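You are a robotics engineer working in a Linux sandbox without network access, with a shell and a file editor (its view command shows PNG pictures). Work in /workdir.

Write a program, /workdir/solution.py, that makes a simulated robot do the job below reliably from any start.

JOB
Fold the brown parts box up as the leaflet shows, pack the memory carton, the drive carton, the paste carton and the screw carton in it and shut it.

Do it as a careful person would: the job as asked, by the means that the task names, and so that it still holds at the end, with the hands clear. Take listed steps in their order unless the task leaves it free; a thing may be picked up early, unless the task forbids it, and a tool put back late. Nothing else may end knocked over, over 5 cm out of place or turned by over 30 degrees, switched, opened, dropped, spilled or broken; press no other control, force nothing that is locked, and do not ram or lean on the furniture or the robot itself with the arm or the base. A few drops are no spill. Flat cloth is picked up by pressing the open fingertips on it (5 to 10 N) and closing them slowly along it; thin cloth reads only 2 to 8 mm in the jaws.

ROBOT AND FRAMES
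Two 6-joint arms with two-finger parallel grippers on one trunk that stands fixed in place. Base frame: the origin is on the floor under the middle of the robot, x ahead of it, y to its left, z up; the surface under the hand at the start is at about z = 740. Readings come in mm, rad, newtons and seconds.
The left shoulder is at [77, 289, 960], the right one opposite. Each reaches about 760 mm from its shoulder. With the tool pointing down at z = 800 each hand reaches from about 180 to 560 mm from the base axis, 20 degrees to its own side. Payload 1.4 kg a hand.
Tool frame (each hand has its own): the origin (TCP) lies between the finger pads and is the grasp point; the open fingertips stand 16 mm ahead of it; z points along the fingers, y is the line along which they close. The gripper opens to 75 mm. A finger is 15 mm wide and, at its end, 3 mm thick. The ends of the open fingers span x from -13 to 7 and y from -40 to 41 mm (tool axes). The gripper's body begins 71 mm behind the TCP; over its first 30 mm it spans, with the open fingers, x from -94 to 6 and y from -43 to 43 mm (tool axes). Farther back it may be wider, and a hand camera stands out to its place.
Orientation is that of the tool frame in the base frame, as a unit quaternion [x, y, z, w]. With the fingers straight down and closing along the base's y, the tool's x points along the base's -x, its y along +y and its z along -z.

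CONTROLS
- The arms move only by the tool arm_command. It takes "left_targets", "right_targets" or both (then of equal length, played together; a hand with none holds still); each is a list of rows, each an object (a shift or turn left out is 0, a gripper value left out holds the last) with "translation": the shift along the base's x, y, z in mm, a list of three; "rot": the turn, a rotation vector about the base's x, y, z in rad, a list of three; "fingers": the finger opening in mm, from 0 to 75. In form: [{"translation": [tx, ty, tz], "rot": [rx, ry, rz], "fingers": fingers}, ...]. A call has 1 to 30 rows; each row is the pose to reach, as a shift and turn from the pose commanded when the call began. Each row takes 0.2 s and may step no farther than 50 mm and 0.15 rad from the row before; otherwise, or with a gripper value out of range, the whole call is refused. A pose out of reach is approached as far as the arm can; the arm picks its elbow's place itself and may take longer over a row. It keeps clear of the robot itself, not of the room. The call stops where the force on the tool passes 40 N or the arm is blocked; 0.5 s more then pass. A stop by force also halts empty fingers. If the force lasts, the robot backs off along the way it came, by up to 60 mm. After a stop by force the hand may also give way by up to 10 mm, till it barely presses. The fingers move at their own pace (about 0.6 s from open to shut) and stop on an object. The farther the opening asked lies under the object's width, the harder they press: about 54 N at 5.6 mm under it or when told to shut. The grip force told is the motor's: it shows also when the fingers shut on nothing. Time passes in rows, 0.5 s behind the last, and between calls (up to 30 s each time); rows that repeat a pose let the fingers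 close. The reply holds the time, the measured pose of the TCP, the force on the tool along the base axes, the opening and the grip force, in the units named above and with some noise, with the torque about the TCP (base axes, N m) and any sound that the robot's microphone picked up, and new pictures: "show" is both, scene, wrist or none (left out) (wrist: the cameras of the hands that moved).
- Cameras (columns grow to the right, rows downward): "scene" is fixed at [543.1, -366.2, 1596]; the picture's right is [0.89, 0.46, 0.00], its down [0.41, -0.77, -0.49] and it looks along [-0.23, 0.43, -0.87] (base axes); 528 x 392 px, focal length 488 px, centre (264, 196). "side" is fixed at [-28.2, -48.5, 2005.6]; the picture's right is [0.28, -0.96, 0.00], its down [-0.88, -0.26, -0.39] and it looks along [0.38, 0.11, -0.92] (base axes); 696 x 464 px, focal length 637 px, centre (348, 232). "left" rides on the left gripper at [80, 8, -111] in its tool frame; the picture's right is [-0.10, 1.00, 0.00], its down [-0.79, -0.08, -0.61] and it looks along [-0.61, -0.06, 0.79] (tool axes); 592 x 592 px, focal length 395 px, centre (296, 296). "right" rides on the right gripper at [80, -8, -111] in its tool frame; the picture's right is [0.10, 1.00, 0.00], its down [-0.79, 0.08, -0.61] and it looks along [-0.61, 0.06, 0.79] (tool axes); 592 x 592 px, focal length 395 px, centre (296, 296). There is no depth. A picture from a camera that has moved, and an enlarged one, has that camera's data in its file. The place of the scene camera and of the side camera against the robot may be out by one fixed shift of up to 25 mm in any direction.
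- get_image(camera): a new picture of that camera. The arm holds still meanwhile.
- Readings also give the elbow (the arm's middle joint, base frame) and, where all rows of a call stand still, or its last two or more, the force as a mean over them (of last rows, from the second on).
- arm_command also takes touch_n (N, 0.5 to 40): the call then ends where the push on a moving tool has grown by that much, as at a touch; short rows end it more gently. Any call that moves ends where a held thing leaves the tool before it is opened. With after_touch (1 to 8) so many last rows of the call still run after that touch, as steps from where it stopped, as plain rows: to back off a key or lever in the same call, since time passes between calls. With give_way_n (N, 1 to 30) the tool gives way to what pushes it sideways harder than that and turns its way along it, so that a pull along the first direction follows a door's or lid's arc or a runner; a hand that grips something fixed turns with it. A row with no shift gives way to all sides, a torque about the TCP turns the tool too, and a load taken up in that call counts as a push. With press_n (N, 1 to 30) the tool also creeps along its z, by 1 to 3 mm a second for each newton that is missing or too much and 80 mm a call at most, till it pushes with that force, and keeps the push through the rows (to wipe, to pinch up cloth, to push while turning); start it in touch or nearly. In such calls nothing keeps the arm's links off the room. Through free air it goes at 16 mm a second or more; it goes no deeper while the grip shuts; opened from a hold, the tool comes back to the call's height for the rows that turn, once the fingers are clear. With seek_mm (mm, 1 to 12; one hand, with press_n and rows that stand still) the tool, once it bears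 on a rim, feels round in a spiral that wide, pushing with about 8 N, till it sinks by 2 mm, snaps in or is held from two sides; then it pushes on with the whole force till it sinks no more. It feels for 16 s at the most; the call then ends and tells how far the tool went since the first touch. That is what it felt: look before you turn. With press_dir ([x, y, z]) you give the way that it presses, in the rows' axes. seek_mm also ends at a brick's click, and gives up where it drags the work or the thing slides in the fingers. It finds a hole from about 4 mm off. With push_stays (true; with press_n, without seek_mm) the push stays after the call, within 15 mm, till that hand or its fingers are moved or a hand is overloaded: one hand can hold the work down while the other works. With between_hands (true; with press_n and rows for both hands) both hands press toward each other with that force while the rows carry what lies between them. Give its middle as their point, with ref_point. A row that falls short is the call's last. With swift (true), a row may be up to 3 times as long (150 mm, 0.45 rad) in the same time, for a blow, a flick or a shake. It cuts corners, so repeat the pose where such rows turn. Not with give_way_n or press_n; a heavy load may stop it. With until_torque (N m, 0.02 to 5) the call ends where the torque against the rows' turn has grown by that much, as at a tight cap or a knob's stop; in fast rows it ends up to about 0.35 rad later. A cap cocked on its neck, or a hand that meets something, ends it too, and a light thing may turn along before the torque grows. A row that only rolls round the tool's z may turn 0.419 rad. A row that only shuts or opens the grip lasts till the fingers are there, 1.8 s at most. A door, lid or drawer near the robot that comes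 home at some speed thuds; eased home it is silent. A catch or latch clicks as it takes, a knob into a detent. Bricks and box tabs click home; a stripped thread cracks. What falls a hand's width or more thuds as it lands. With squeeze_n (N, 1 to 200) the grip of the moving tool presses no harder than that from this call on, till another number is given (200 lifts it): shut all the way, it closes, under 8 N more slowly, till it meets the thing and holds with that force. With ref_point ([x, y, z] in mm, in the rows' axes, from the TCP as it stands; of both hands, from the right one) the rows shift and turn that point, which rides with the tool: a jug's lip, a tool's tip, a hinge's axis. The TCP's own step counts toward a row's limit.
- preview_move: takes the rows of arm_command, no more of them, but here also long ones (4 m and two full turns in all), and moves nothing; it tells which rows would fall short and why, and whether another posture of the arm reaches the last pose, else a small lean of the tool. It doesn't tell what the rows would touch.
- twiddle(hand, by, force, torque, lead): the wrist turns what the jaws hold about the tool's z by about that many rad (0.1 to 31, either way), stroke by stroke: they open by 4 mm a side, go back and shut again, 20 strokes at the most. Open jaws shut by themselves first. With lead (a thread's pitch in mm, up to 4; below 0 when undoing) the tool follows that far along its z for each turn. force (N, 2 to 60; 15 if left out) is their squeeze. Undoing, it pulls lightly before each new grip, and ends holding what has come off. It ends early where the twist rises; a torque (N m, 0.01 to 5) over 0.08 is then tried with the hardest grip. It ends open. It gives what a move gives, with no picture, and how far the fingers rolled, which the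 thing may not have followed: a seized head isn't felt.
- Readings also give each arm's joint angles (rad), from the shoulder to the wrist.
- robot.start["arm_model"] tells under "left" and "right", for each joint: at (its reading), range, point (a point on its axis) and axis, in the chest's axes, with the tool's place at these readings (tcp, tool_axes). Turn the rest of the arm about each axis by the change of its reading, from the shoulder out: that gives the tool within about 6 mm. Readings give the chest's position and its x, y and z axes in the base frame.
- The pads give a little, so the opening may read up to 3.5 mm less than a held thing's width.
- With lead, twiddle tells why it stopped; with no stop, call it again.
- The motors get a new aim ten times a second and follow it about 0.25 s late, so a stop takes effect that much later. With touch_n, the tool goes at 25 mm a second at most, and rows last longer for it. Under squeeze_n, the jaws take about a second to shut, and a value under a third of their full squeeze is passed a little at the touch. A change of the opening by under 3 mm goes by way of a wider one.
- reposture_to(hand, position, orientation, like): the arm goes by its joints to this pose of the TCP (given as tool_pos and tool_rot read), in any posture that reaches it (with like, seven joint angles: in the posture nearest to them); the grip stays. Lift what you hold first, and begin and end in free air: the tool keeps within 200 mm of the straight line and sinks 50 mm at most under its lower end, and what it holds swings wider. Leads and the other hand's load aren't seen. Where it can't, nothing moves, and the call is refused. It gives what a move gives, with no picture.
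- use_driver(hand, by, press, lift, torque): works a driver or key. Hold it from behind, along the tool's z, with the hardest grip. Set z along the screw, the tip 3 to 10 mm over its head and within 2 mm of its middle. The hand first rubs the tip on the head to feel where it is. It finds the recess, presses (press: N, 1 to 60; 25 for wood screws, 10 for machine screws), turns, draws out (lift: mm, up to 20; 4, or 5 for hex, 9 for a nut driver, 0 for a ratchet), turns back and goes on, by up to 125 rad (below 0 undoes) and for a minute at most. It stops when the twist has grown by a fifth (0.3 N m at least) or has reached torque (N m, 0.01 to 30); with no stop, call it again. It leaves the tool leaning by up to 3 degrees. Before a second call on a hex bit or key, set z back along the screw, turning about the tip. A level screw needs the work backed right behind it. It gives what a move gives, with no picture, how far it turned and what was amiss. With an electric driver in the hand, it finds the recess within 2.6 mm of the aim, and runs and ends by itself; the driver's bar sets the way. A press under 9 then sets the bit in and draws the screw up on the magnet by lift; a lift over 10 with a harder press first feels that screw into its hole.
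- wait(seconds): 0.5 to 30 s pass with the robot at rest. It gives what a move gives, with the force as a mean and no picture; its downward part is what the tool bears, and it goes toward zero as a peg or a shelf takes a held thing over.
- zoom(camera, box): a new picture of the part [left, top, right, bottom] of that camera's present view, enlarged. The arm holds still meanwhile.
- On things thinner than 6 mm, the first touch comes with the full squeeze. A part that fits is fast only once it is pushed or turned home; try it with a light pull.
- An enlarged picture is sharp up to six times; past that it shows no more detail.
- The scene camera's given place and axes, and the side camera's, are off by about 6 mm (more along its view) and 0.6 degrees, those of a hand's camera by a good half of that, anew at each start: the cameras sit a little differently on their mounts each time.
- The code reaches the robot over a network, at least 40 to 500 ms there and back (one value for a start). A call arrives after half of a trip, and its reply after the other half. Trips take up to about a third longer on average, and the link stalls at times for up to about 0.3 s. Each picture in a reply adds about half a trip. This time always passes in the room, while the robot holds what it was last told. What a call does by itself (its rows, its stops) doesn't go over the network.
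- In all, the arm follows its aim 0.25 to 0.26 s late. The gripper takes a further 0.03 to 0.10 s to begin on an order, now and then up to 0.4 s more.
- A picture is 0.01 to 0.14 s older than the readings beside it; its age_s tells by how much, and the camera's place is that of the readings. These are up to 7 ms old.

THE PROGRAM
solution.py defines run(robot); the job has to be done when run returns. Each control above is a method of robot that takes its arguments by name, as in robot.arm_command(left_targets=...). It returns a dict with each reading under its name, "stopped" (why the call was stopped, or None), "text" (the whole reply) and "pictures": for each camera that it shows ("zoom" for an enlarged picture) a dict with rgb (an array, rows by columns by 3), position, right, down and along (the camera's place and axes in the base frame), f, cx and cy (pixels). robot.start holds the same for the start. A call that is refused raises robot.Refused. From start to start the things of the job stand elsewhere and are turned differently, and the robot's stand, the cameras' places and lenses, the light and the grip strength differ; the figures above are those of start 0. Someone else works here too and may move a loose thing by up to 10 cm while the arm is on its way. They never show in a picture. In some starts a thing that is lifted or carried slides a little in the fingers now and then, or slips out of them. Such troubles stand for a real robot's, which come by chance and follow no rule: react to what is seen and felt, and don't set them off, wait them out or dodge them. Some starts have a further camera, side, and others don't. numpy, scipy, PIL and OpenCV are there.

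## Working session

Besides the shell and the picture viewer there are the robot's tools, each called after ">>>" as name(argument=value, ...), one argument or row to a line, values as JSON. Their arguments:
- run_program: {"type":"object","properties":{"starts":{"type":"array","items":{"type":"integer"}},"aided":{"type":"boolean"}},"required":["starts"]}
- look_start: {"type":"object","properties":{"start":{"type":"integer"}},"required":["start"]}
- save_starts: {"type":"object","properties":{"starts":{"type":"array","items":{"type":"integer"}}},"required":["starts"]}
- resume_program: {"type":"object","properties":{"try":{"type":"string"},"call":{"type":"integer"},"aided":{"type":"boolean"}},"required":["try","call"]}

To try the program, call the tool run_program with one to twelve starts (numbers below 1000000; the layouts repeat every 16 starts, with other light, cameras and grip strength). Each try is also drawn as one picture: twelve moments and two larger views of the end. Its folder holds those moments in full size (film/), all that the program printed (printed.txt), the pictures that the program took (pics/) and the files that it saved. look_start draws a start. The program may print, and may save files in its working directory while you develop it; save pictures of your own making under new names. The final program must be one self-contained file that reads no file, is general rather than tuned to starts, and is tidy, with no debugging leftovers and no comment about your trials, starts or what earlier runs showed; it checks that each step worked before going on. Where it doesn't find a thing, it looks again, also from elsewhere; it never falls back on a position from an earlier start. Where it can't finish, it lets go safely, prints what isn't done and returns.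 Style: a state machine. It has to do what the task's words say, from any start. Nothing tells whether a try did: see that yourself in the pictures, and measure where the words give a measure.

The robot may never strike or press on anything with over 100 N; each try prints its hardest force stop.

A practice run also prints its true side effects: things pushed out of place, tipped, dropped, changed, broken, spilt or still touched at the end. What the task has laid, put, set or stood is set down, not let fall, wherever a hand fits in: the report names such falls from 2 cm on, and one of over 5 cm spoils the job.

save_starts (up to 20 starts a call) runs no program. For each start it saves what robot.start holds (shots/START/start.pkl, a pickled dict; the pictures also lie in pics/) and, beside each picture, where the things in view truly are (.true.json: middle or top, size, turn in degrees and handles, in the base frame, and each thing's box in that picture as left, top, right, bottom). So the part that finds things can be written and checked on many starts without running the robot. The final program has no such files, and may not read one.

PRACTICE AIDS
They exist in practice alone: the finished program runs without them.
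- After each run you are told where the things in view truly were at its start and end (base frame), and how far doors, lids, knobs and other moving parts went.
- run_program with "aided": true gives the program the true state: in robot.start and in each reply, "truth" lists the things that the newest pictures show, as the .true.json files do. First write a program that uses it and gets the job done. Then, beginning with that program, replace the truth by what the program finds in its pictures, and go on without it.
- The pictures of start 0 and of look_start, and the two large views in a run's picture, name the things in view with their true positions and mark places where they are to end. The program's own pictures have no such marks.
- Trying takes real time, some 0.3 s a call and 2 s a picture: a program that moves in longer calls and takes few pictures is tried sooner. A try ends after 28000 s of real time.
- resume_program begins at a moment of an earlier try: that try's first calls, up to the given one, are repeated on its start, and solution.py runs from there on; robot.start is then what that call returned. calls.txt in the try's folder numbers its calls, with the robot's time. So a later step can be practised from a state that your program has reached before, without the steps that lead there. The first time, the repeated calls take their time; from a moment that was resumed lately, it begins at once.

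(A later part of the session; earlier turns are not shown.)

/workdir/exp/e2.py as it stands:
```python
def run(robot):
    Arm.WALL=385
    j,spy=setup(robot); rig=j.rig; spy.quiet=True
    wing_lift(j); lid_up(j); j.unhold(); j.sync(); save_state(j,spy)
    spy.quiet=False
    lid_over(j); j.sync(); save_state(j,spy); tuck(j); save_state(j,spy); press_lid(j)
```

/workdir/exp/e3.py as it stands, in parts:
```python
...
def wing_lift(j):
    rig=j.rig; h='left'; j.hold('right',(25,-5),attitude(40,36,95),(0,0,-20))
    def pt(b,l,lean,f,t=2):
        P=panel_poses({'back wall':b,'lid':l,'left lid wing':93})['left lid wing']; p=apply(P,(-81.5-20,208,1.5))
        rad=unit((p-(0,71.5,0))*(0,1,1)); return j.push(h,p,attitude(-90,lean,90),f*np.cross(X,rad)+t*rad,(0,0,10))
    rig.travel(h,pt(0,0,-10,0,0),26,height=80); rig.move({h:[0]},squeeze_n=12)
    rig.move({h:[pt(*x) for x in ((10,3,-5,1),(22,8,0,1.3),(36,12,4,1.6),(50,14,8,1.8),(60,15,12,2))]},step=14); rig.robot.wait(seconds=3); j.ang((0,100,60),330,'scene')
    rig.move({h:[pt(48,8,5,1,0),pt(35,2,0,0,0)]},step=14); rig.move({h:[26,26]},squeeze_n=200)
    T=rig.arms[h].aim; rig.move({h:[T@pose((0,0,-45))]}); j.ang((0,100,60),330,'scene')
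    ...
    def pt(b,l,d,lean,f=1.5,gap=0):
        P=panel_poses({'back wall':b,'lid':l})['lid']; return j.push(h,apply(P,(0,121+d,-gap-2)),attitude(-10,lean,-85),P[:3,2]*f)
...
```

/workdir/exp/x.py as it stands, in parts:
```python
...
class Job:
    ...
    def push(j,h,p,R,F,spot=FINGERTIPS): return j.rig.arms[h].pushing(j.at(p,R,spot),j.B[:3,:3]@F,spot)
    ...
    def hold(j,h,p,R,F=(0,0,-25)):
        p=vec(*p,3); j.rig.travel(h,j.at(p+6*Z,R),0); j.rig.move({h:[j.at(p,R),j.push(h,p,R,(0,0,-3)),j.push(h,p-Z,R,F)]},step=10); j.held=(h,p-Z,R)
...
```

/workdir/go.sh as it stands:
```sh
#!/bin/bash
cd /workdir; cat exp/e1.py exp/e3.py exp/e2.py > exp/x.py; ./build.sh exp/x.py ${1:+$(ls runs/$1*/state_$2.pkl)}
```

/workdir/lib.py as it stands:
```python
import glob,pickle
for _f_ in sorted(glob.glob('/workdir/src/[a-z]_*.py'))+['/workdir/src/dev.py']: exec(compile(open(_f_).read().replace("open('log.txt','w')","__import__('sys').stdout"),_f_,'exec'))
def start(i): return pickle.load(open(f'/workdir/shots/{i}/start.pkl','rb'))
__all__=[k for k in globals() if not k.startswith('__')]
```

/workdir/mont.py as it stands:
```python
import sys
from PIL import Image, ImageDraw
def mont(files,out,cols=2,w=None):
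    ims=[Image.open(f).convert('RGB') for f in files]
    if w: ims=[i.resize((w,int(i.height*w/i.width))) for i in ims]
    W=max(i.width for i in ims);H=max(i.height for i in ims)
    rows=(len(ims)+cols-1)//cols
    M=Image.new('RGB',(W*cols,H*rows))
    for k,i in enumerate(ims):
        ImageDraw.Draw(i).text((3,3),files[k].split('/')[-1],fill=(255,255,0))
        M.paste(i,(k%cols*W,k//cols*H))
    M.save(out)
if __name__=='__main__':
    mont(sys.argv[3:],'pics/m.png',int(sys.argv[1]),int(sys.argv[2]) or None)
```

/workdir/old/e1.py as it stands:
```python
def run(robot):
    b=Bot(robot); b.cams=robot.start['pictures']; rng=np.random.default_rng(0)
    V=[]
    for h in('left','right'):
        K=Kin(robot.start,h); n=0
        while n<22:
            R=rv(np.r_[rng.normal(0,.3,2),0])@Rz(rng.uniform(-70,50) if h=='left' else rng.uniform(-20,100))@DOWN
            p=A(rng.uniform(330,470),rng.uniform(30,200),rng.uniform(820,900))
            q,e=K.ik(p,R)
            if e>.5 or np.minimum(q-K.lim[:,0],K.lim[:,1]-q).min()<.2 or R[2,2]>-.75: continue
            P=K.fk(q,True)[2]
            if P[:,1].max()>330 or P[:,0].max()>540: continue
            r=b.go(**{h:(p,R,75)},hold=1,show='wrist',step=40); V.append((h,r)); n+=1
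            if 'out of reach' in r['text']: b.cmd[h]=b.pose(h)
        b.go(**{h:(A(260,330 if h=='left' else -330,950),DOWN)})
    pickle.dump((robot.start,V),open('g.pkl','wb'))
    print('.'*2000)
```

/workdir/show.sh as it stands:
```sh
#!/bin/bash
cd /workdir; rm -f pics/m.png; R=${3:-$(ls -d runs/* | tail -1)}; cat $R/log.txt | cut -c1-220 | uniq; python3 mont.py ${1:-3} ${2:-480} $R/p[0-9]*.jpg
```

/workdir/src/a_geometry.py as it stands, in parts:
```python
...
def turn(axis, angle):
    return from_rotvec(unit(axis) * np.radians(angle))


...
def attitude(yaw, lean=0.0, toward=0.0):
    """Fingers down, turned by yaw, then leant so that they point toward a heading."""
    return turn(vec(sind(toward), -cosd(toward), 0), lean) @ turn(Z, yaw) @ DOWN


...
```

View /workdir/pics/m.png

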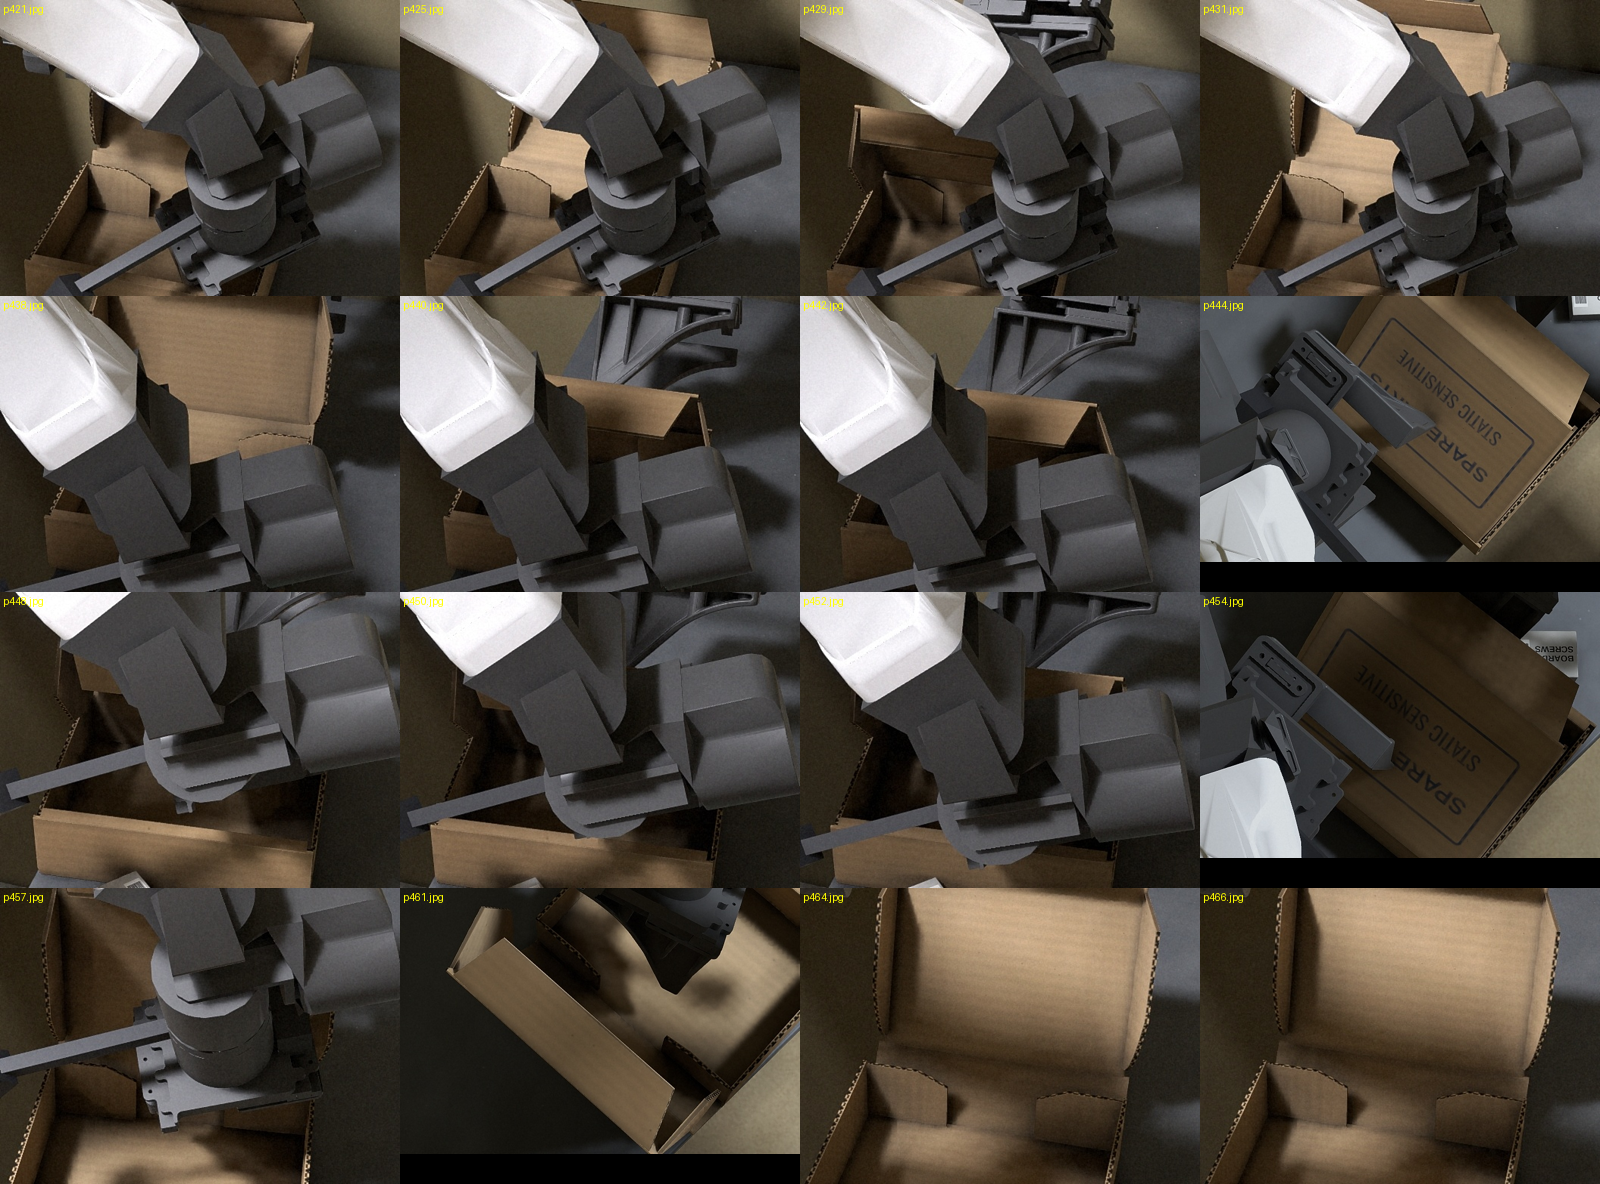

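```bash
cd /workdir
python3 - <<'E'
s=open('exp/e3.py').read()
s=s.replace("j.hold('right',(25,-5),attitude(40,36,95)","j.hold('right',(-22,-12),attitude(0,29,100)")
s=s.replace("'left lid wing':93","'left lid wing':97").replace("j.push(h,p,attitude(-90,lean,90),f*np","j.push(h,p,turn(P[:3,1],7)@attitude(-90,lean,90),f*np")
open('exp/e3.py','w').write(s)
E
./go.sh 062 414 && python3 dry.py
```

```text
gap 419 left (31, 'j5', 'j4') [355.6 142.1 883.3]
gap 447 left (25, 'f1', 'f2') [439.7  70.4 818.5]
gap 447 right (32, 'f2', 'f1') [433.2  -9.  818. ]
gap 449 left (33, 'f1', 'f2') [435.7  94.2 807.2]
gap 449 right (36, 'f2', 'f1') [433.7 -24.1 798. ]
dry ok 465
```

```bash
cd /workdir && python3 - <<'E'
s=open('exp/e3.py').read()
s=s.replace("((10,3,-5,1),(22,8,0,1.3),(36,12,4,1.6),(50,14,8,1.8),(60,15,12,2))","((12,0,-12,1),(26,0,-8,1.3),(40,0,-4,1.6),(55,0,0,1.8),(68,0,4,2))").replace("pt(0,0,-10,0,0)","pt(0,0,-15,0,0)").replace("[pt(48,8,5,1,0),pt(35,2,0,0,0)]","[pt(52,0,0,1,0),pt(35,0,-5,0,0)]")
open('exp/e3.py','w').write(s)
E
./go.sh 062 414 && python3 dry.py
```

```text
gap 447 left (25, 'f1', 'f2') [439.7  70.4 818.5]
gap 447 right (32, 'f2', 'f1') [433.2  -9.  818. ]
gap 449 left (33, 'f1', 'f2') [435.7  94.2 807.2]
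gap 449 right (36, 'f2', 'f1') [433.7 -24.1 798. ]
dry ok 465
```

>>> resume_program(
  try="062_start3",
  call=414,
  aided=true,
)

```text
start 3: the program ran to its end; ended at 887 s after 52 calls; force stops 0; side effects: none; picture: runs/065_start3/film.png
truly, at the start (base frame, mm): brown parts box middle [459.0, 149.0, 741.0], turned -1.0 degrees; memory carton middle [562.0, -151.0, 749.0], turned 95.0 degrees; brown parts box inside top [459.0, 151.0, 743.0], turned -1.0 degrees; drive carton middle [674.0, -203.0, 749.0], turned 27.0 degrees; paste carton middle [597.0, -272.0, 750.0], turned 3.0 degrees; screw carton middle [416.0, -141.0, 750.0], turned 48.0 degrees; yellow tray middle [455.0, -330.0, 752.0], turned -90.0 degrees; brown parts box left side middle [347.0, 151.0, 741.0], turned to -0.0 degrees (shut 90.0, open 0.0); brown parts box left front ear middle [346.0, 53.0, 741.0], turned to -0.0 degrees (shut 90.0, open 0.0); thumb screw middle [433.0, -440.0, 789.0], turned -90.0 degrees; brown parts box left back ear middle [349.0, 247.0, 741.0], turned to 0.0 degrees (shut 90.0, open 0.0); brown parts box front wall middle [457.0, 53.0, 741.0], turned to -0.0 degrees (shut 90.0, open 0.0); thumb screw middle [517.0, -440.0, 789.0], turned -90.0 degrees; brown parts box inner wall middle [457.0, -2.0, 741.0], turned to 0.0 degrees (shut 90.0, open 0.0); brown parts box wall top middle [457.0, 25.0, 741.0], turned to -0.0 degrees (shut 90.0, open 0.0); cracked fan middle [565.0, -335.0, 747.0], turned -82.0 degrees
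truly, at the end (base frame, mm): brown parts box middle [434.0, 33.0, 741.0], turned 0.0 degrees; memory carton middle [562.0, -151.0, 749.0], turned 95.0 degrees; brown parts box inside top [434.0, 35.0, 743.0], turned 0.0 degrees; drive carton middle [674.0, -203.0, 749.0], turned 27.0 degrees; paste carton middle [597.0, -272.0, 750.0], turned 3.0 degrees; screw carton middle [416.0, -141.0, 750.0], turned 48.0 degrees; yellow tray middle [455.0, -330.0, 752.0], turned -90.0 degrees; brown parts box left back ear middle [376.0, 102.0, 765.0], turned to 89.5 degrees (shut 90.0, open 0.0); brown parts box wall top middle [434.0, -35.0, 791.0], turned to 80.7 degrees (shut 90.0, open 0.0); brown parts box back wall middle [434.0, 106.0, 766.0], turned to 87.5 degrees (shut 90.0, open 0.0); brown parts box front wall middle [434.0, -38.0, 766.0], turned to 89.5 degrees (shut 90.0, open 0.0); thumb screw middle [433.0, -440.0, 789.0], turned -90.0 degrees; brown parts box inner wall middle [434.0, -31.0, 767.0], turned to 98.4 degrees (shut 90.0, open 0.0); brown parts box lid flap middle [434.0, -27.0, 767.0], turned to 85.9 degrees (shut 90.0, open 0.0); brown parts box left lid wing middle [354.0, 38.0, 770.0], turned to 96.7 degrees (shut 90.0, open 0.0); brown parts box left side middle [348.0, 34.0, 766.0], turned to 91.3 degrees (shut 90.0, open 0.0)
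truly, parts that move: brown parts box left side turns from 90 (shut) to 0 (open) degrees: -0 at the start, -0 to 91.3 on the way, 91.3 at the end; brown parts box left front ear turns from 90 (shut) to 0 (open) degrees: -0 at the start, -0 to 89.6 on the way, 89.6 at the end; brown parts box left back ear turns from 90 (shut) to 0 (open) degrees: 0 at the start, 0 to 90.1 on the way, 89.5 at the end; brown parts box front wall turns from 90 (shut) to 0 (open) degrees: -0 at the start, -0 to 89.9 on the way, 89.5 at the end; brown parts box inner wall turns from 90 (shut) to 0 (open) degrees: 0 at the start, 0 to 98.9 on the way, 98.4 at the end; brown parts box wall top turns from 90 (shut) to 0 (open) degrees: -0 at the start, -0 to 80.7 on the way, 80.7 at the end; brown parts box lid turns from 90 (shut) to 0 (open) degrees: 0 at the start, -1.9 to 93.9 on the way, 93.9 at the end; brown parts box back wall turns from 90 (shut) to 0 (open) degrees: -0 at the start, -0 to 90.5 on the way, 87.5 at the end
```

```bash
cd /workdir && ./show.sh 4 400
```

```text
 #421 T LS=91 RS=92 LB=90 FW=90 WT=81 IW=98 BW=68 LID=-2 FL=58 LW=97 (437,44,742,-1,0)
 #425 T LS=91 RS=92 LB=90 RB=90 FW=90 WT=81 IW=98 BW=28 FL=58 LW=97 (437,44,741,-1,0)
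 #429 T LS=91 LB=90 FW=90 WT=81 IW=98 BW=90 LID=40 FL=58 LW=97 RW=95 (437,44,741,-1,0)
 #431 T LS=91 RS=92 LB=90 RB=90 FW=90 WT=81 IW=98 BW=46 LID=19 FL=58 (437,44,741,-1,0)
place [434.9  44.2  -1.6]
STATE 433
 #434 827s r tip(1.7,-81.2,42.6) lag(2,-0,1) F(0,0,1) g0.0/39
 #435 828s r tip(-0.3,-75.2,42.7) lag(-0,-0,1) F(-4,-1,2) g0.0/39
 #436 829s l tip(0.6,223.9,121.2) lag(1,-1,1) F(0,0,2) g0.0/38
 #437 833s l tip(0.4,109.3,80.7) lag(1,0,-2) F(3,2,-2) g75.0/0
 #437 833s r tip(-0.1,-74.3,43.1) lag(-0,-1,-0) F(3,0,-1) g0.0/39
 #438 T LB=90 RB=90 FW=90 WT=81 IW=98 BW=71 LID=22 FL=58 LW=97 RW=95 (436,44,743,-2,1)
 #439 835s l tip(0.6,52.1,69.8) lag(0,1,-0) F(1,2,0) g74.9/0
 #439 835s r tip(-0.8,-74.0,42.9) lag(-1,-1,-1) F(3,-1,-1) g0.0/38
 #440 T LB=90 RB=90 FW=90 WT=81 IW=98 BW=90 LID=44 FL=58 LW=97 RW=95 (436,44,745,-1,3)
 #441 836s l tip(0.4,45.6,58.1) lag(-0,1,-0) F(6,1,-1) g74.9/0
 #441 836s r tip(-0.9,-74.6,42.8) lag(-1,0,0) F(1,-0,-1) g0.0/38
 #442 T LB=90 RB=90 FW=90 WT=81 IW=98 BW=90 LID=66 FL=58 LW=97 RW=95 (435,42,741,-1,0)
 #443 837s r tip(0.7,-104.4,41.7) lag(1,1,-0) F(5,1,-3) g0.0/39
 #444 T LF=90 LB=90 RB=90 FW=90 WT=81 IW=98 BW=90 LID=66 FL=58 RW=95 (435,41,741,-1,0)
place [432.9  41.2  -1.1]
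STATE 445
 #446 838s r tip(-2.6,-77.4,103.0) lag(-3,-1,1) F(1,-0,1) g0.0/39
 #447 840s l tip(2.8,33.0,63.4) lag(0,11,-7) F(7,5,2) g75.0/0
 #447 840s r tip(-0.4,-50.4,82.9) lag(0,-6,-4) F(-3,-8,2) g0.0/39
 #448 T LB=90 RB=90 FW=90 WT=81 IW=98 BW=90 LID=65 FL=125 LW=97 RW=95 (435,35,741,-1,0)
 #449 842s l tip(3.8,21.2,63.8) lag(-1,2,1) F(-5,4,3) g74.9/0
 #449 842s r tip(0.0,-52.2,62.9) lag(1,-3,-2) F(-0,-2,1) g0.0/38
 #450 T LB=90 RB=90 FW=90 WT=81 IW=98 BW=90 LID=68 FL=141 LW=97 RW=95 (436,24,741,0,0)
 #451 843s l tip(2.4,35.9,56.1) lag(2,-9,5) F(-6,2,4) g75.0/0
 #451 843s r tip(0.0,-63.0,48.9) lag(0,1,4) F(-1,-0,4) g0.0/39
 #452 T LB=89 RB=90 FW=90 WT=81 IW=98 BW=86 LID=81 FL=106 LW=97 RW=95 (435,34,741,0,0)
 #453 844s r tip(-0.8,-83.7,77.3) lag(-1,1,-3) F(4,2,-3) g0.0/39
 #454 T LF=90 LB=89 RB=90 FW=90 WT=81 IW=98 BW=86 LID=82 FL=93 RW=95 (434,35,741,0,0)
STATE 454
 #455 846s r tip(-1.7,-44.6,97.1) lag(-2,0,2) F(-7,-3,1) g0.0/39
 #456 849s r tip(-2.5,-55.2,43.6) lag(1,7,9) F(3,2,7) g0.0/39
 #457 T LB=90 RB=90 FW=90 WT=81 IW=98 BW=90 LID=93 FL=87 LW=97 RW=95 (434,33,741,0,0)
 #458 851s l tip(1.6,40.9,90.4) lag(-1,-1,-3) F(0,1,-2) g75.0/0
 #459 853s l tip(-146.9,255.9,141.3) lag(1,-0,-3) F(3,0,1) g75.0/0
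 #461 T LS=91 RS=92 LF=90 FW=90 WT=81 IW=98 LID=93 FL=87 LW=97 RW=95 (434,33,741,0,0)
 #462 864s r tip(-4.7,-53.8,83.3) lag(-2,1,-0) F(2,0,-3) g0.0/39
 #463 866s r tip(-138.2,-272.8,144.7) lag(-0,1,1) F(4,2,1) g0.0/39
 #464 T LS=91 LB=90 FW=90 WT=81 IW=98 BW=88 FL=86 LW=97 (434,33,741,0,0)
 #466 T LS=91 LB=90 FW=90 WT=81 IW=98 BW=88 FL=86 LW=97 (434,33,741,0,0)
```

View /workdir/pics/m.png

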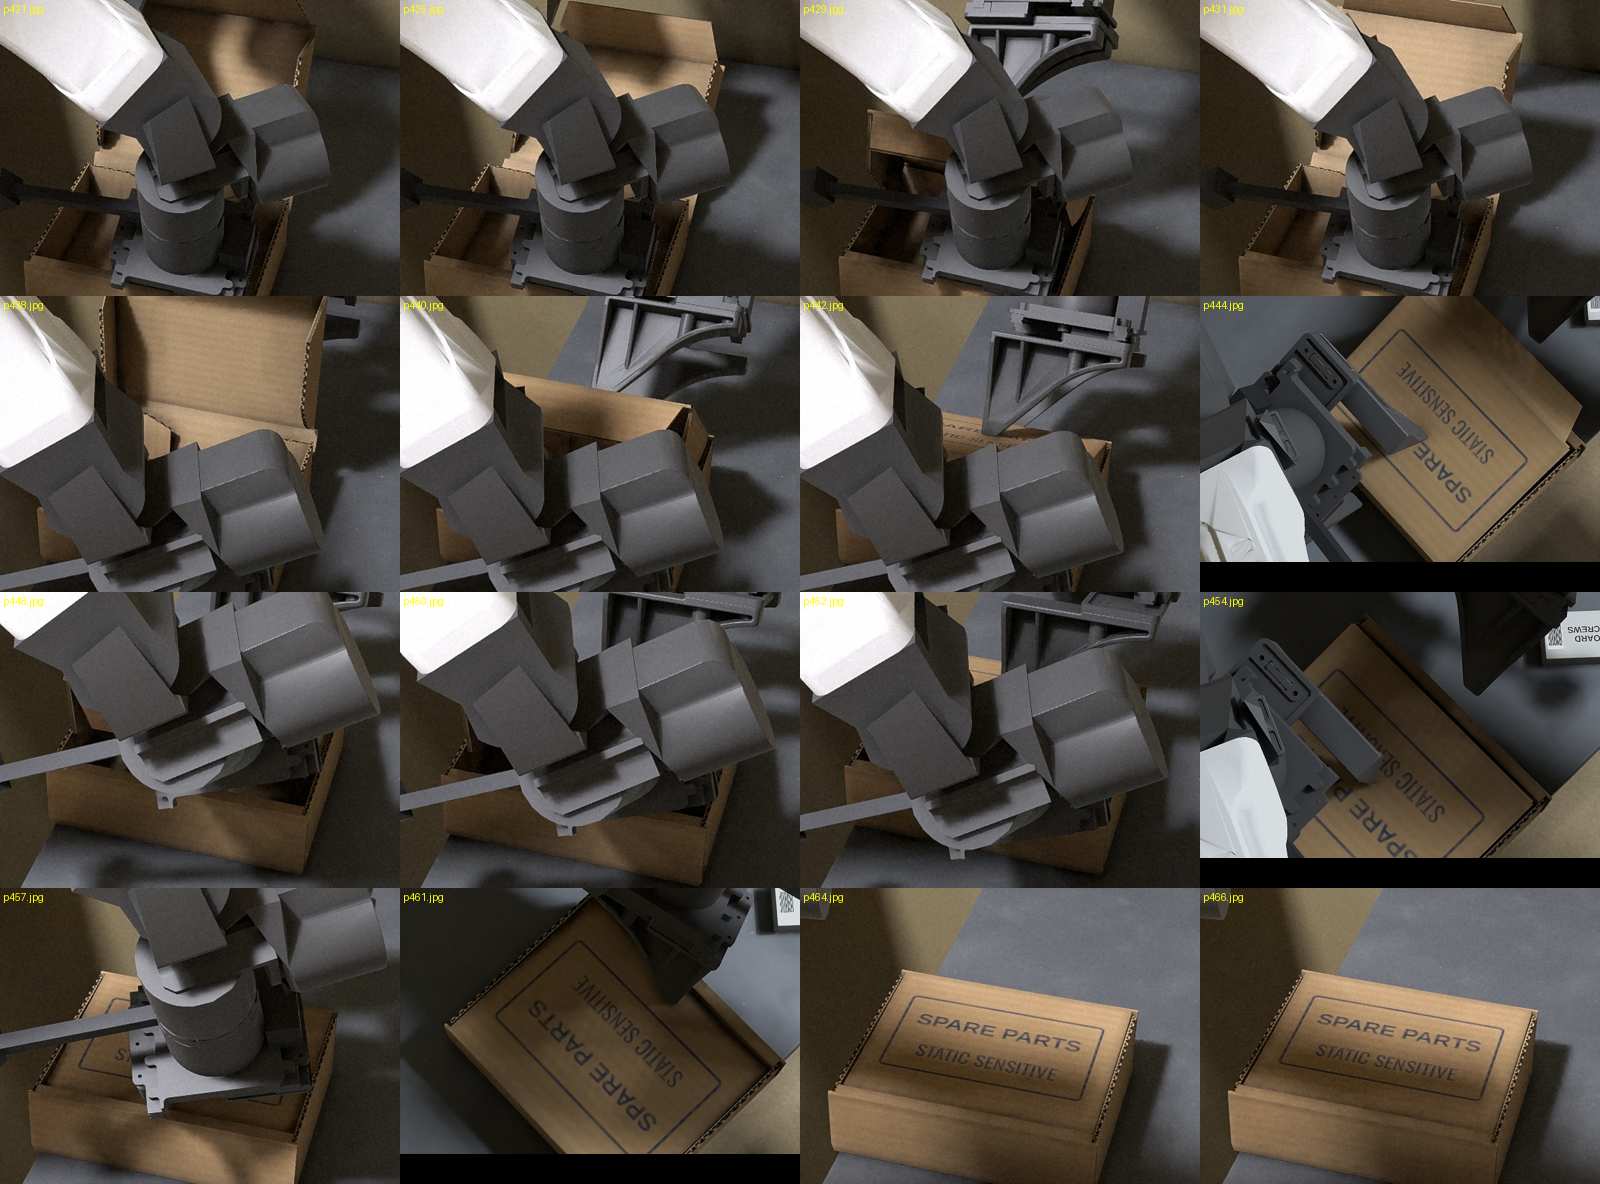

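```bash
cd /workdir
mkdir -p old/exp065 && cp exp/*.py old/exp065/
ls shots | tr '\n' ' '; ls shots/0 shots/0/pics; cat lay.py; python3 - <<'E'
from lib import *
import json
for i in range(16):
    s=start(i); p=s['pictures']['scene']; print(i,np.array(p['position']),np.array(p['along'])*100,p['f'],p['rgb'].shape,list(s['pictures']),np.array(s['arm_model']['left']['point'][0])+s['chest position'], s['pictures']['left']['f'], s['pictures']['left']['rgb'].shape)
E
python3 lay.py
```

```text
0 1 10 11 12 13 14 15 2 3 4 5 6 7 8 9 shots/0:
pics
start.pkl

shots/0/pics:
000_left.json
000_left.png
000_left.true.json
000_right.json
000_right.png
000_right.true.json
000_scene.json
000_scene.png
000_scene.true.json
000_side.json
000_side.png
000_side.true.json
from lib import *
import json
ims=[]
for i in range(16):
    s=start(i); T={}
    for f in glob.glob(f'shots/{i}/pics/*.true.json'):
        for t in json.load(open(f))['things']:
            if 'centre' in t and 'moves' not in t: T[t['name']]=t
    print(i,*[f"{k.split()[-1][:3] if 'carton' not in k else k[:3]}({t['centre'][0]:.0f},{t['centre'][1]:.0f}"+(f",{t['yaw']:.0f})" if 'box' in k else ')') for k,t in sorted(T.items()) if 'thumb' not in k])
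    out=None
    for c in ('scene','right','left'):
        p=s['pictures'][c]; v=View(p,camera_pose(p),c if c!='scene' else None); v.hide_robot({h:Arm(h,s) for h in HANDS})
        im,ok=v.from_above(v.rgb,np.arange(180,800,2.5),np.arange(-380,620,2.5),740)
        if out is None: out=im*ok[...,None]; have=ok
        else: out[ok&~have]=im[ok&~have]; have=have|ok
    o=np.ascontiguousarray(out.transpose(1,0,2)[::-1,::-1,::-1])
    for x in (300,400,500,600): cv2.line(o,(0,int((800-x)/2.5)),(400,int((800-x)/2.5)),(0,160,0))
    cv2.line(o,(248,0),(248,300),(0,160,0)); cv2.putText(o,str(i),(3,14),0,.5,(0,255,255)); ims.append(o)
cv2.imwrite('pics/m.png',np.vstack([np.hstack(ims[k:k+4]) for k in range(0,16,4)]))
0 [ 543.1 -366.2 1596. ] [-22.6  43.1 -87.4] 487.7 (392, 528, 3) ['scene', 'right', 'left', 'side'] [ 59.9 300.1 919.1] 395.0 (592, 592, 3)
1 [ 607.  -603.4 1832.9] [-21.5  51.6 -82.9] 538.5 (392, 528, 3) ['scene', 'right', 'left', 'side'] [ 60.3 300.1 919.1] 395.0 (592, 592, 3)
2 [ 171.  -543.3 1338.2] [ 32.7  68.3 -65.3] 538.5 (392, 528, 3) ['scene', 'right', 'left', 'side'] [ 59.9 299.9 919.1] 395.0 (592, 592, 3)
3 [ 596.8 -637.8 1323. ] [-22.4  76.5 -60.4] 424.9 (392, 528, 3) ['scene', 'right', 'left', 'side'] [ 60.1 299.9 919.2] 395.0 (592, 592, 3)
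4 [ 600.6 -320.3 1546.8] [-30.7  41.4 -85.7] 436.0 (392, 528, 3) ['scene', 'right', 'left', 'side'] [ 59.8 299.9 919.1] 395.0 (592, 592, 3)
5 [ 406.8 -936.5 1827.9] [  4.1  73.1 -68.1] 538.5 (392, 528, 3) ['scene', 'right', 'left', 'side'] [ 60.  300.  919.2] 395.0 (592, 592, 3)
6 [ 492.5 -686.1 1519.6] [ -4.6  75.  -65.9] 538.5 (392, 528, 3) ['scene', 'right', 'left', 'side'] [ 59.9 300.  919.1] 395.0 (592, 592, 3)
7 [   8.8 -424.1 1637.9] [ 43.1  56.5 -70.3] 538.5 (392, 528, 3) ['scene', 'right', 'left', 'side'] [ 59.9 300.  919.1] 395.0 (592, 592, 3)
8 [ 603.4 -301.8 1553.8] [-28.3  44.7 -84.8] 419.3 (392, 528, 3) ['scene', 'right', 'left', 'side'] [ 60.1 300.  919. ] 395.0 (592, 592, 3)
9 [-164.2 -578.2 1895.5] [ 42.3  46.9 -77.5] 538.5 (392, 528, 3) ['scene', 'right', 'left', 'side'] [ 60.1 300.2 919.1] 395.0 (592, 592, 3)
10 [ 645.7 -369.1 1330.9] [-39.   67.2 -62.9] 474.2 (392, 528, 3) ['scene', 'right', 'left', 'side'] [ 60.  299.9 919.1] 395.0 (592, 592, 3)
11 [ 190.2 -578.1 1667.6] [ 23.3  50.  -83.4] 367.6 (392, 528, 3) ['scene', 'right', 'left', 'side'] [ 59.9 299.9 919.3] 395.0 (592, 592, 3)
12 [ 122.8 -467.9 1653.7] [ 19.1  48.1 -85.6] 379.4 (392, 528, 3) ['scene', 'right', 'left', 'side'] [ 60.3 300.  919.2] 395.0 (592, 592, 3)
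13 [-412.6 -840.1 1935.3] [ 49.5  54.9 -67.3] 538.5 (392, 528, 3) ['scene', 'right', 'left', 'side'] [ 60. 300. 919.] 395.0 (592, 592, 3)
14 [ 281.7 -511.9 1411.1] [ 19.8  68.5 -70.2] 489.7 (392, 528, 3) ['scene', 'right', 'left', 'side'] [ 60.  300.  919.3] 395.0 (592, 592, 3)
15 [ 670.  -496.5 1378.3] [-32.   67.7 -66.3] 471.1 (392, 528, 3) ['scene', 'right', 'left', 'side'] [ 59.9 300.1 919.2] 395.0 (592, 592, 3)
0 box(424,154,2) fan(465,-335) dri(450,-212) mem(430,-137) pas(544,-87) scr(625,-134) tra(355,-330)
1 box(425,198,-12) fan(465,-285) dri(386,-157) mem(630,-162) pas(380,-68) scr(463,-50) tra(355,-280)
2 box(378,143,19) fan(465,-285) dri(388,-111) mem(578,-169) pas(465,-85) scr(533,-63) tra(355,-280)
3 box(459,149,-1) fan(565,-335) dri(674,-203) mem(562,-151) pas(597,-272) scr(416,-141) tra(455,-330)
4 box(432,163,3) fan(465,-285) dri(576,-72) mem(314,-54) pas(497,-112) scr(299,-158) tra(355,-280)
5 fan(425,-384) box(476,196,5) dri(455,-109) car(421,-417) mem(658,-131) pas(392,-31) shr(425,-420) scr(551,-116)
6 fan(475,-384) box(504,215,-1) dri(429,-104) car(471,-417) mem(578,-2) pas(681,-44) shr(475,-420) scr(702,-162)
7 fan(425,-334) box(470,292,-2) dri(405,80) car(421,-367) mem(410,-62) pas(587,46) shr(425,-370) scr(567,-95)
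8 box(384,212,9) dri(380,-93) mem(315,-81) pas(539,-138) scr(519,-1)
9 fan(375,-334) box(435,215,8) dri(399,-25) car(371,-367) mem(308,13) pas(490,-35) shr(375,-370) scr(554,-127)
10 box(424,255,21) dri(414,-43) mem(305,-34) pas(578,6) scr(347,51)
11 fan(475,-434) box(494,171,-18) dri(639,-176) car(471,-467) mem(544,-105) pas(438,-109) shr(475,-470) scr(626,-19)
12 fan(375,-384) box(416,199,6) dri(406,-99) car(371,-417) mem(302,-5) pas(313,-112) shr(375,-420) scr(461,-20)
13 box(370,192,3) dri(494,-40) mem(314,-177) pas(321,-100) scr(556,-204) tra(355,-280)
14 box(393,107,16) fan(465,-285) dri(461,-161) mem(365,-139) pas(653,-88) scr(567,-104) tra(355,-280)
15 box(495,183,3) fan(515,-285) dri(493,-156) mem(369,-131) pas(485,-64) scr(690,-90) tra(405,-280)
```

View /workdir/pics/scenes.png

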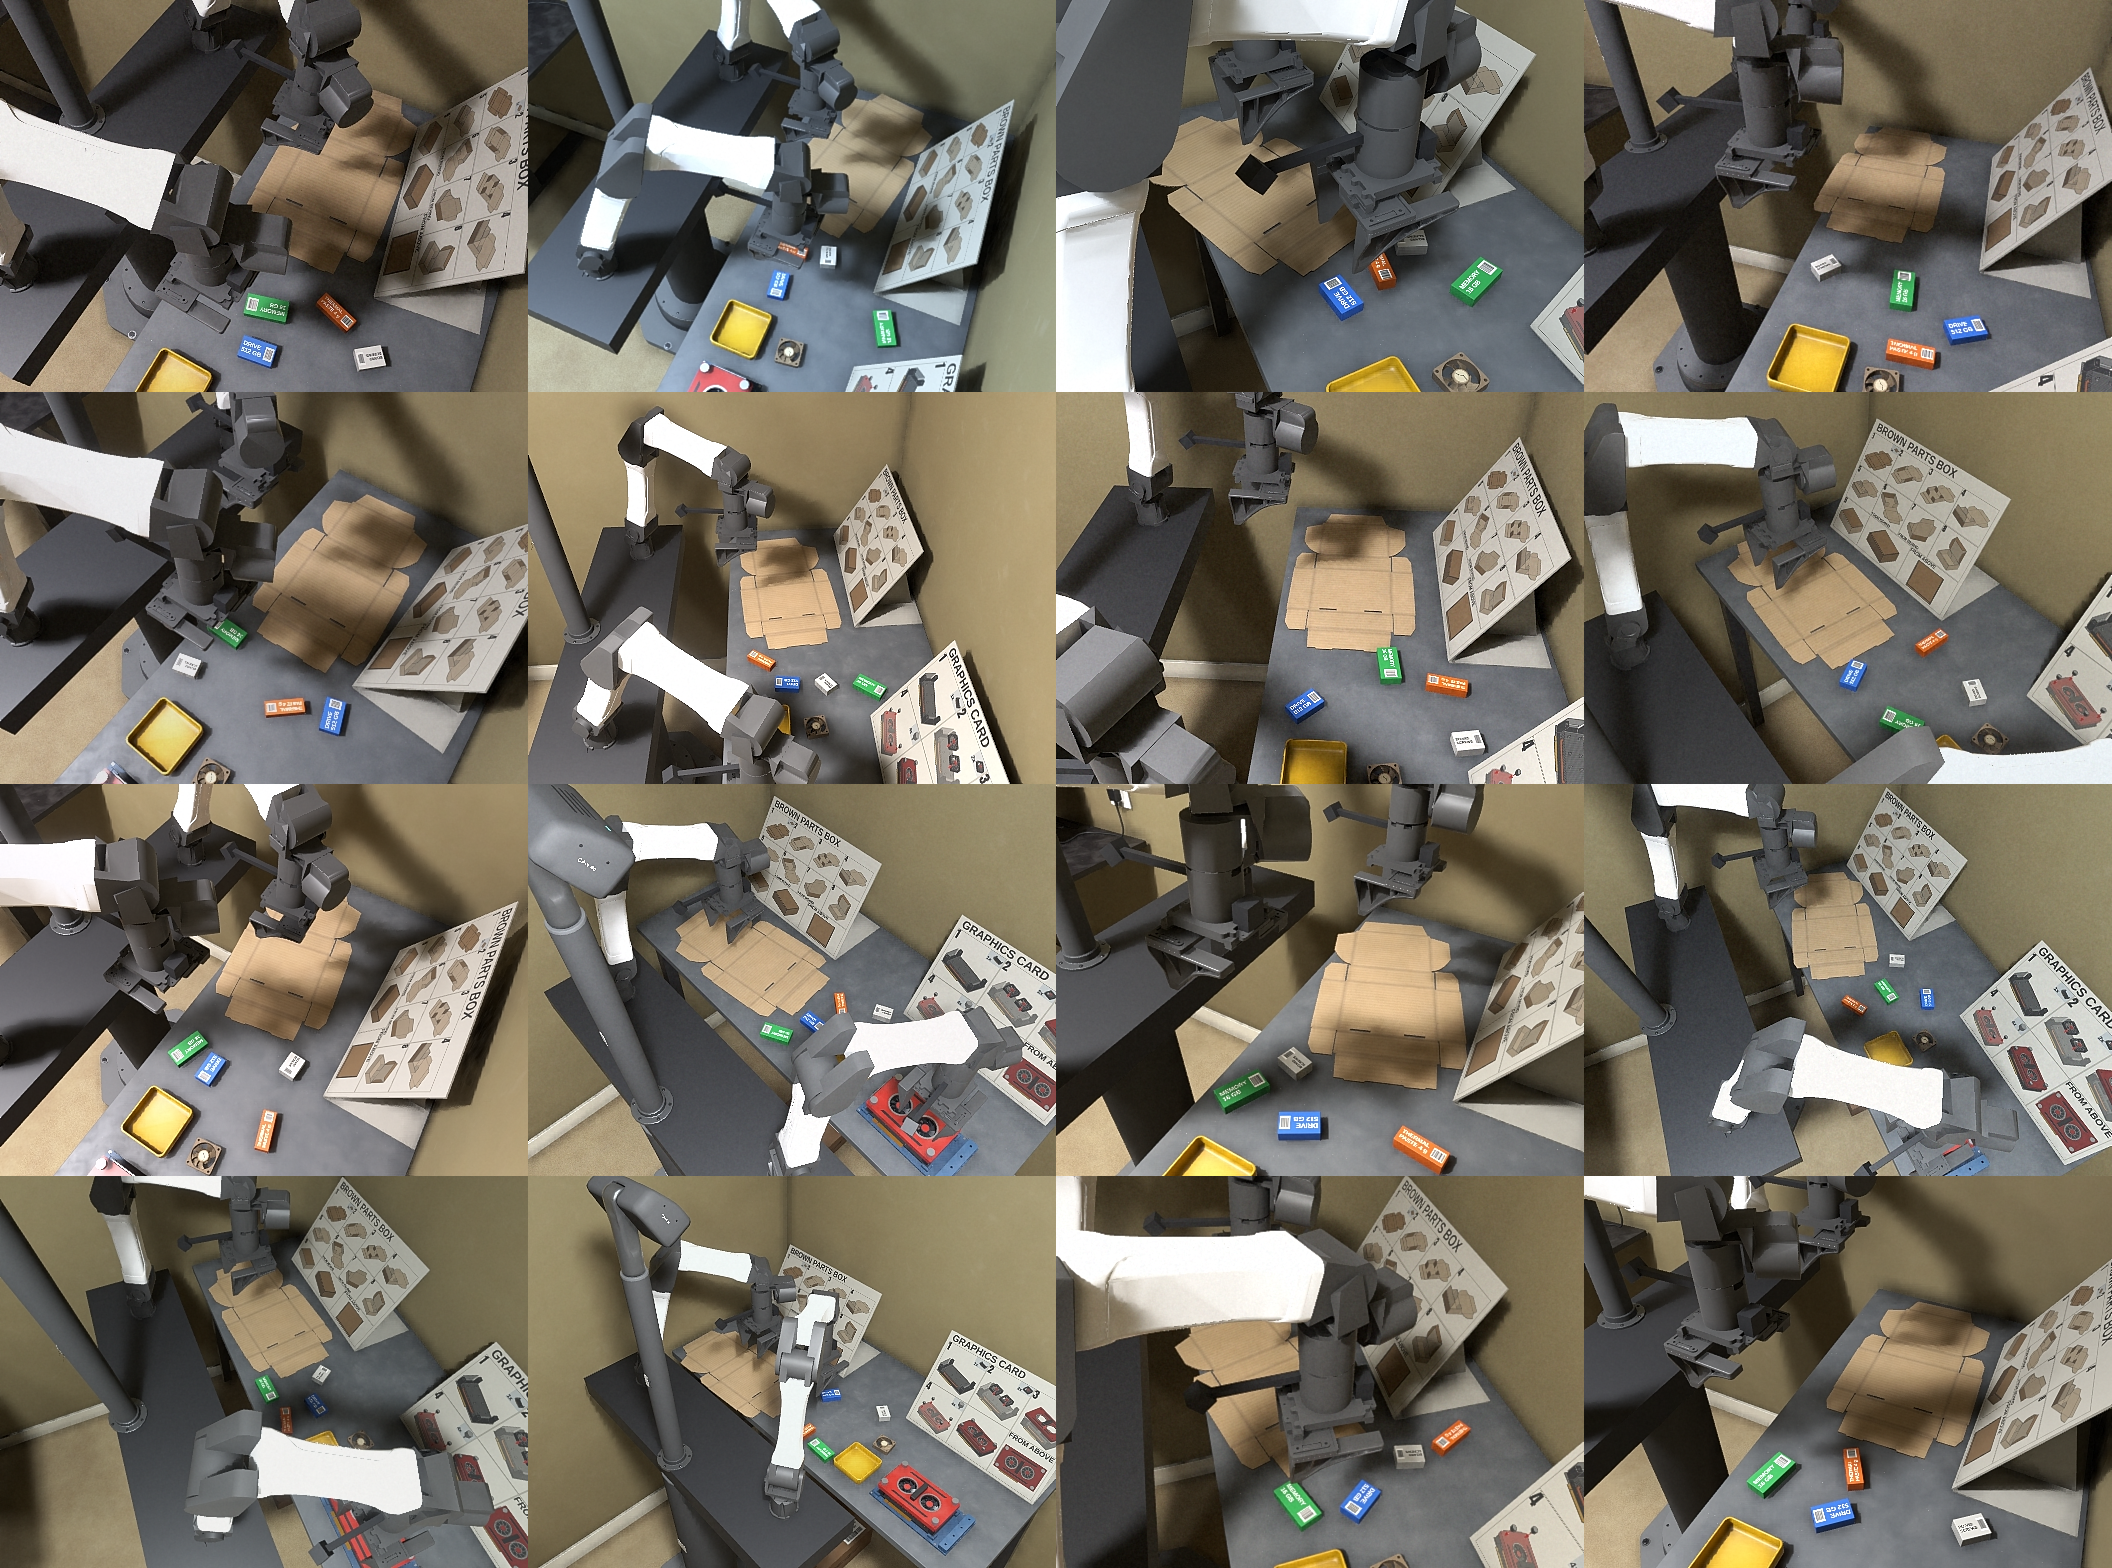

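View /workdir/pics/m.png

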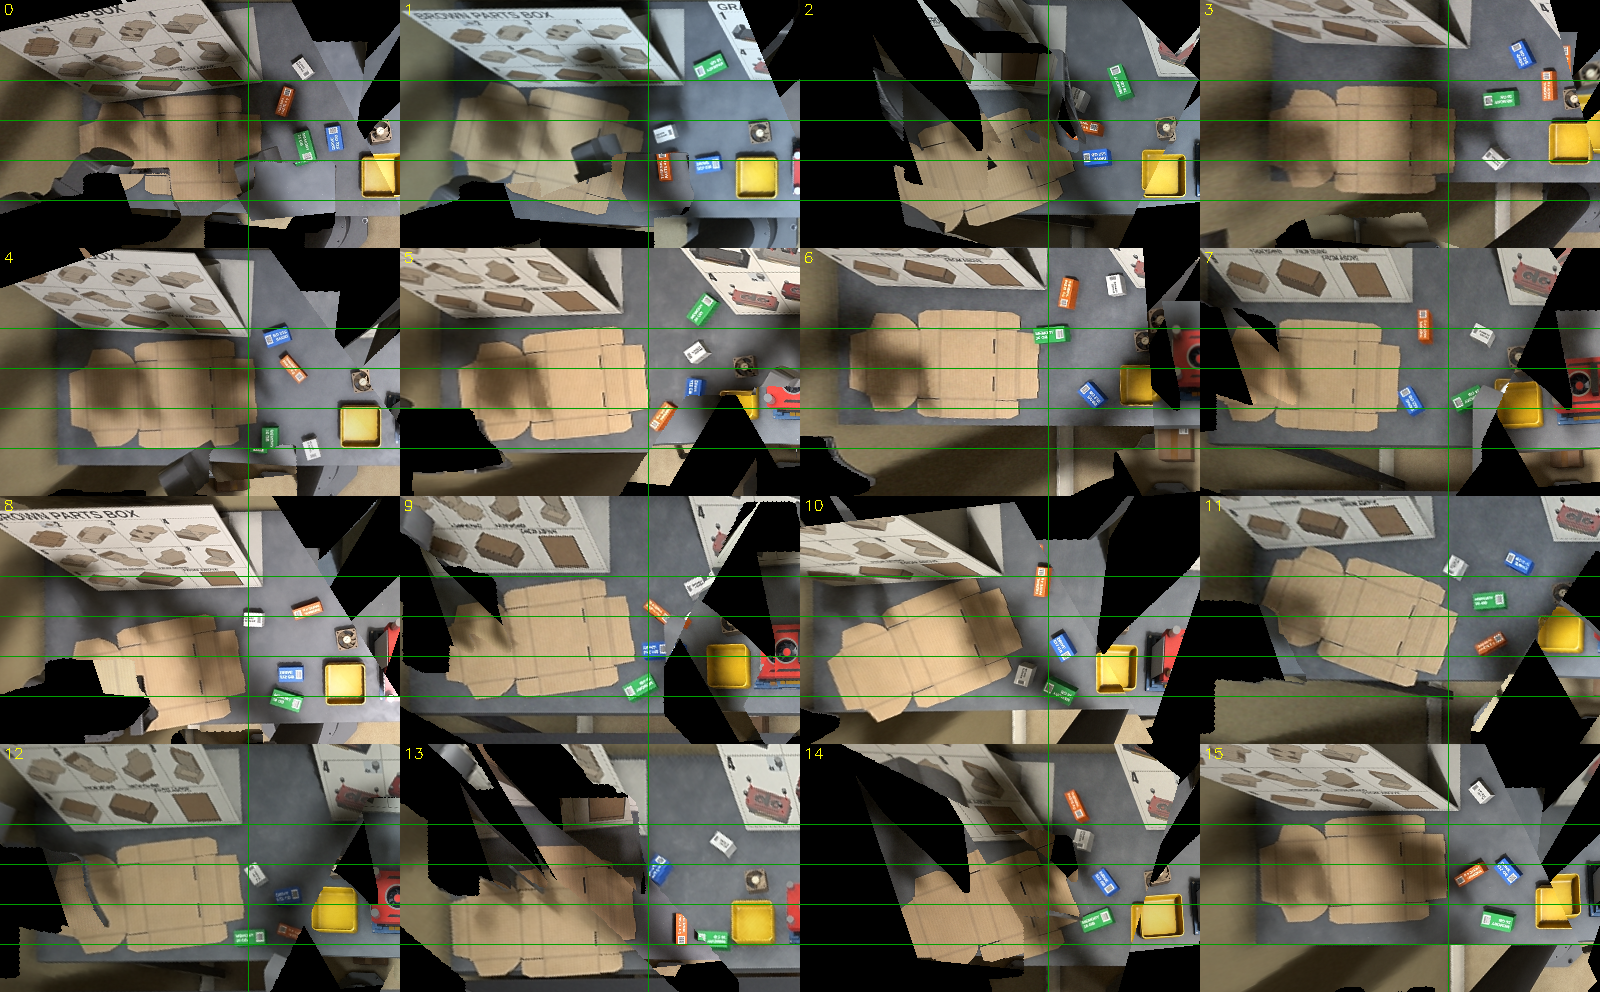

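>>> save_starts(
  starts=[16,17,18,19,20,21,22,23,24,25,26,27,28,29,30,31],
)

```text
shots/16: start.pkl, pics/000_scene.true.json, pics/000_right.true.json, pics/000_left.true.json, pics/000_side.true.json
shots/17: start.pkl, pics/000_scene.true.json, pics/000_right.true.json, pics/000_left.true.json, pics/000_side.true.json
shots/18: start.pkl, pics/000_scene.true.json, pics/000_right.true.json, pics/000_left.true.json, pics/000_side.true.json
shots/19: start.pkl, pics/000_scene.true.json, pics/000_right.true.json, pics/000_left.true.json, pics/000_side.true.json
shots/20: start.pkl, pics/000_scene.true.json, pics/000_right.true.json, pics/000_left.true.json, pics/000_side.true.json
shots/21: start.pkl, pics/000_scene.true.json, pics/000_right.true.json, pics/000_left.true.json, pics/000_side.true.json
shots/22: start.pkl, pics/000_scene.true.json, pics/000_right.true.json, pics/000_left.true.json, pics/000_side.true.json
shots/23: start.pkl, pics/000_scene.true.json, pics/000_right.true.json, pics/000_left.true.json, pics/000_side.true.json
shots/24: start.pkl, pics/000_scene.true.json, pics/000_right.true.json, pics/000_left.true.json, pics/000_side.true.json
shots/25: start.pkl, pics/000_scene.true.json, pics/000_right.true.json, pics/000_left.true.json, pics/000_side.true.json
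shots/26: start.pkl, pics/000_scene.true.json, pics/000_right.true.json, pics/000_left.true.json, pics/000_side.true.json
shots/27: start.pkl, pics/000_scene.true.json, pics/000_right.true.json, pics/000_left.true.json, pics/000_side.true.json
shots/28: start.pkl, pics/000_scene.true.json, pics/000_right.true.json, pics/000_left.true.json, pics/000_side.true.json
shots/29: start.pkl, pics/000_scene.true.json, pics/000_right.true.json, pics/000_left.true.json, pics/000_side.true.json
shots/30: start.pkl, pics/000_scene.true.json, pics/000_right.true.json, pics/000_left.true.json, pics/000_side.true.json
shots/31: start.pkl, pics/000_scene.true.json, pics/000_right.true.json, pics/000_left.true.json, pics/000_side.true.json
```

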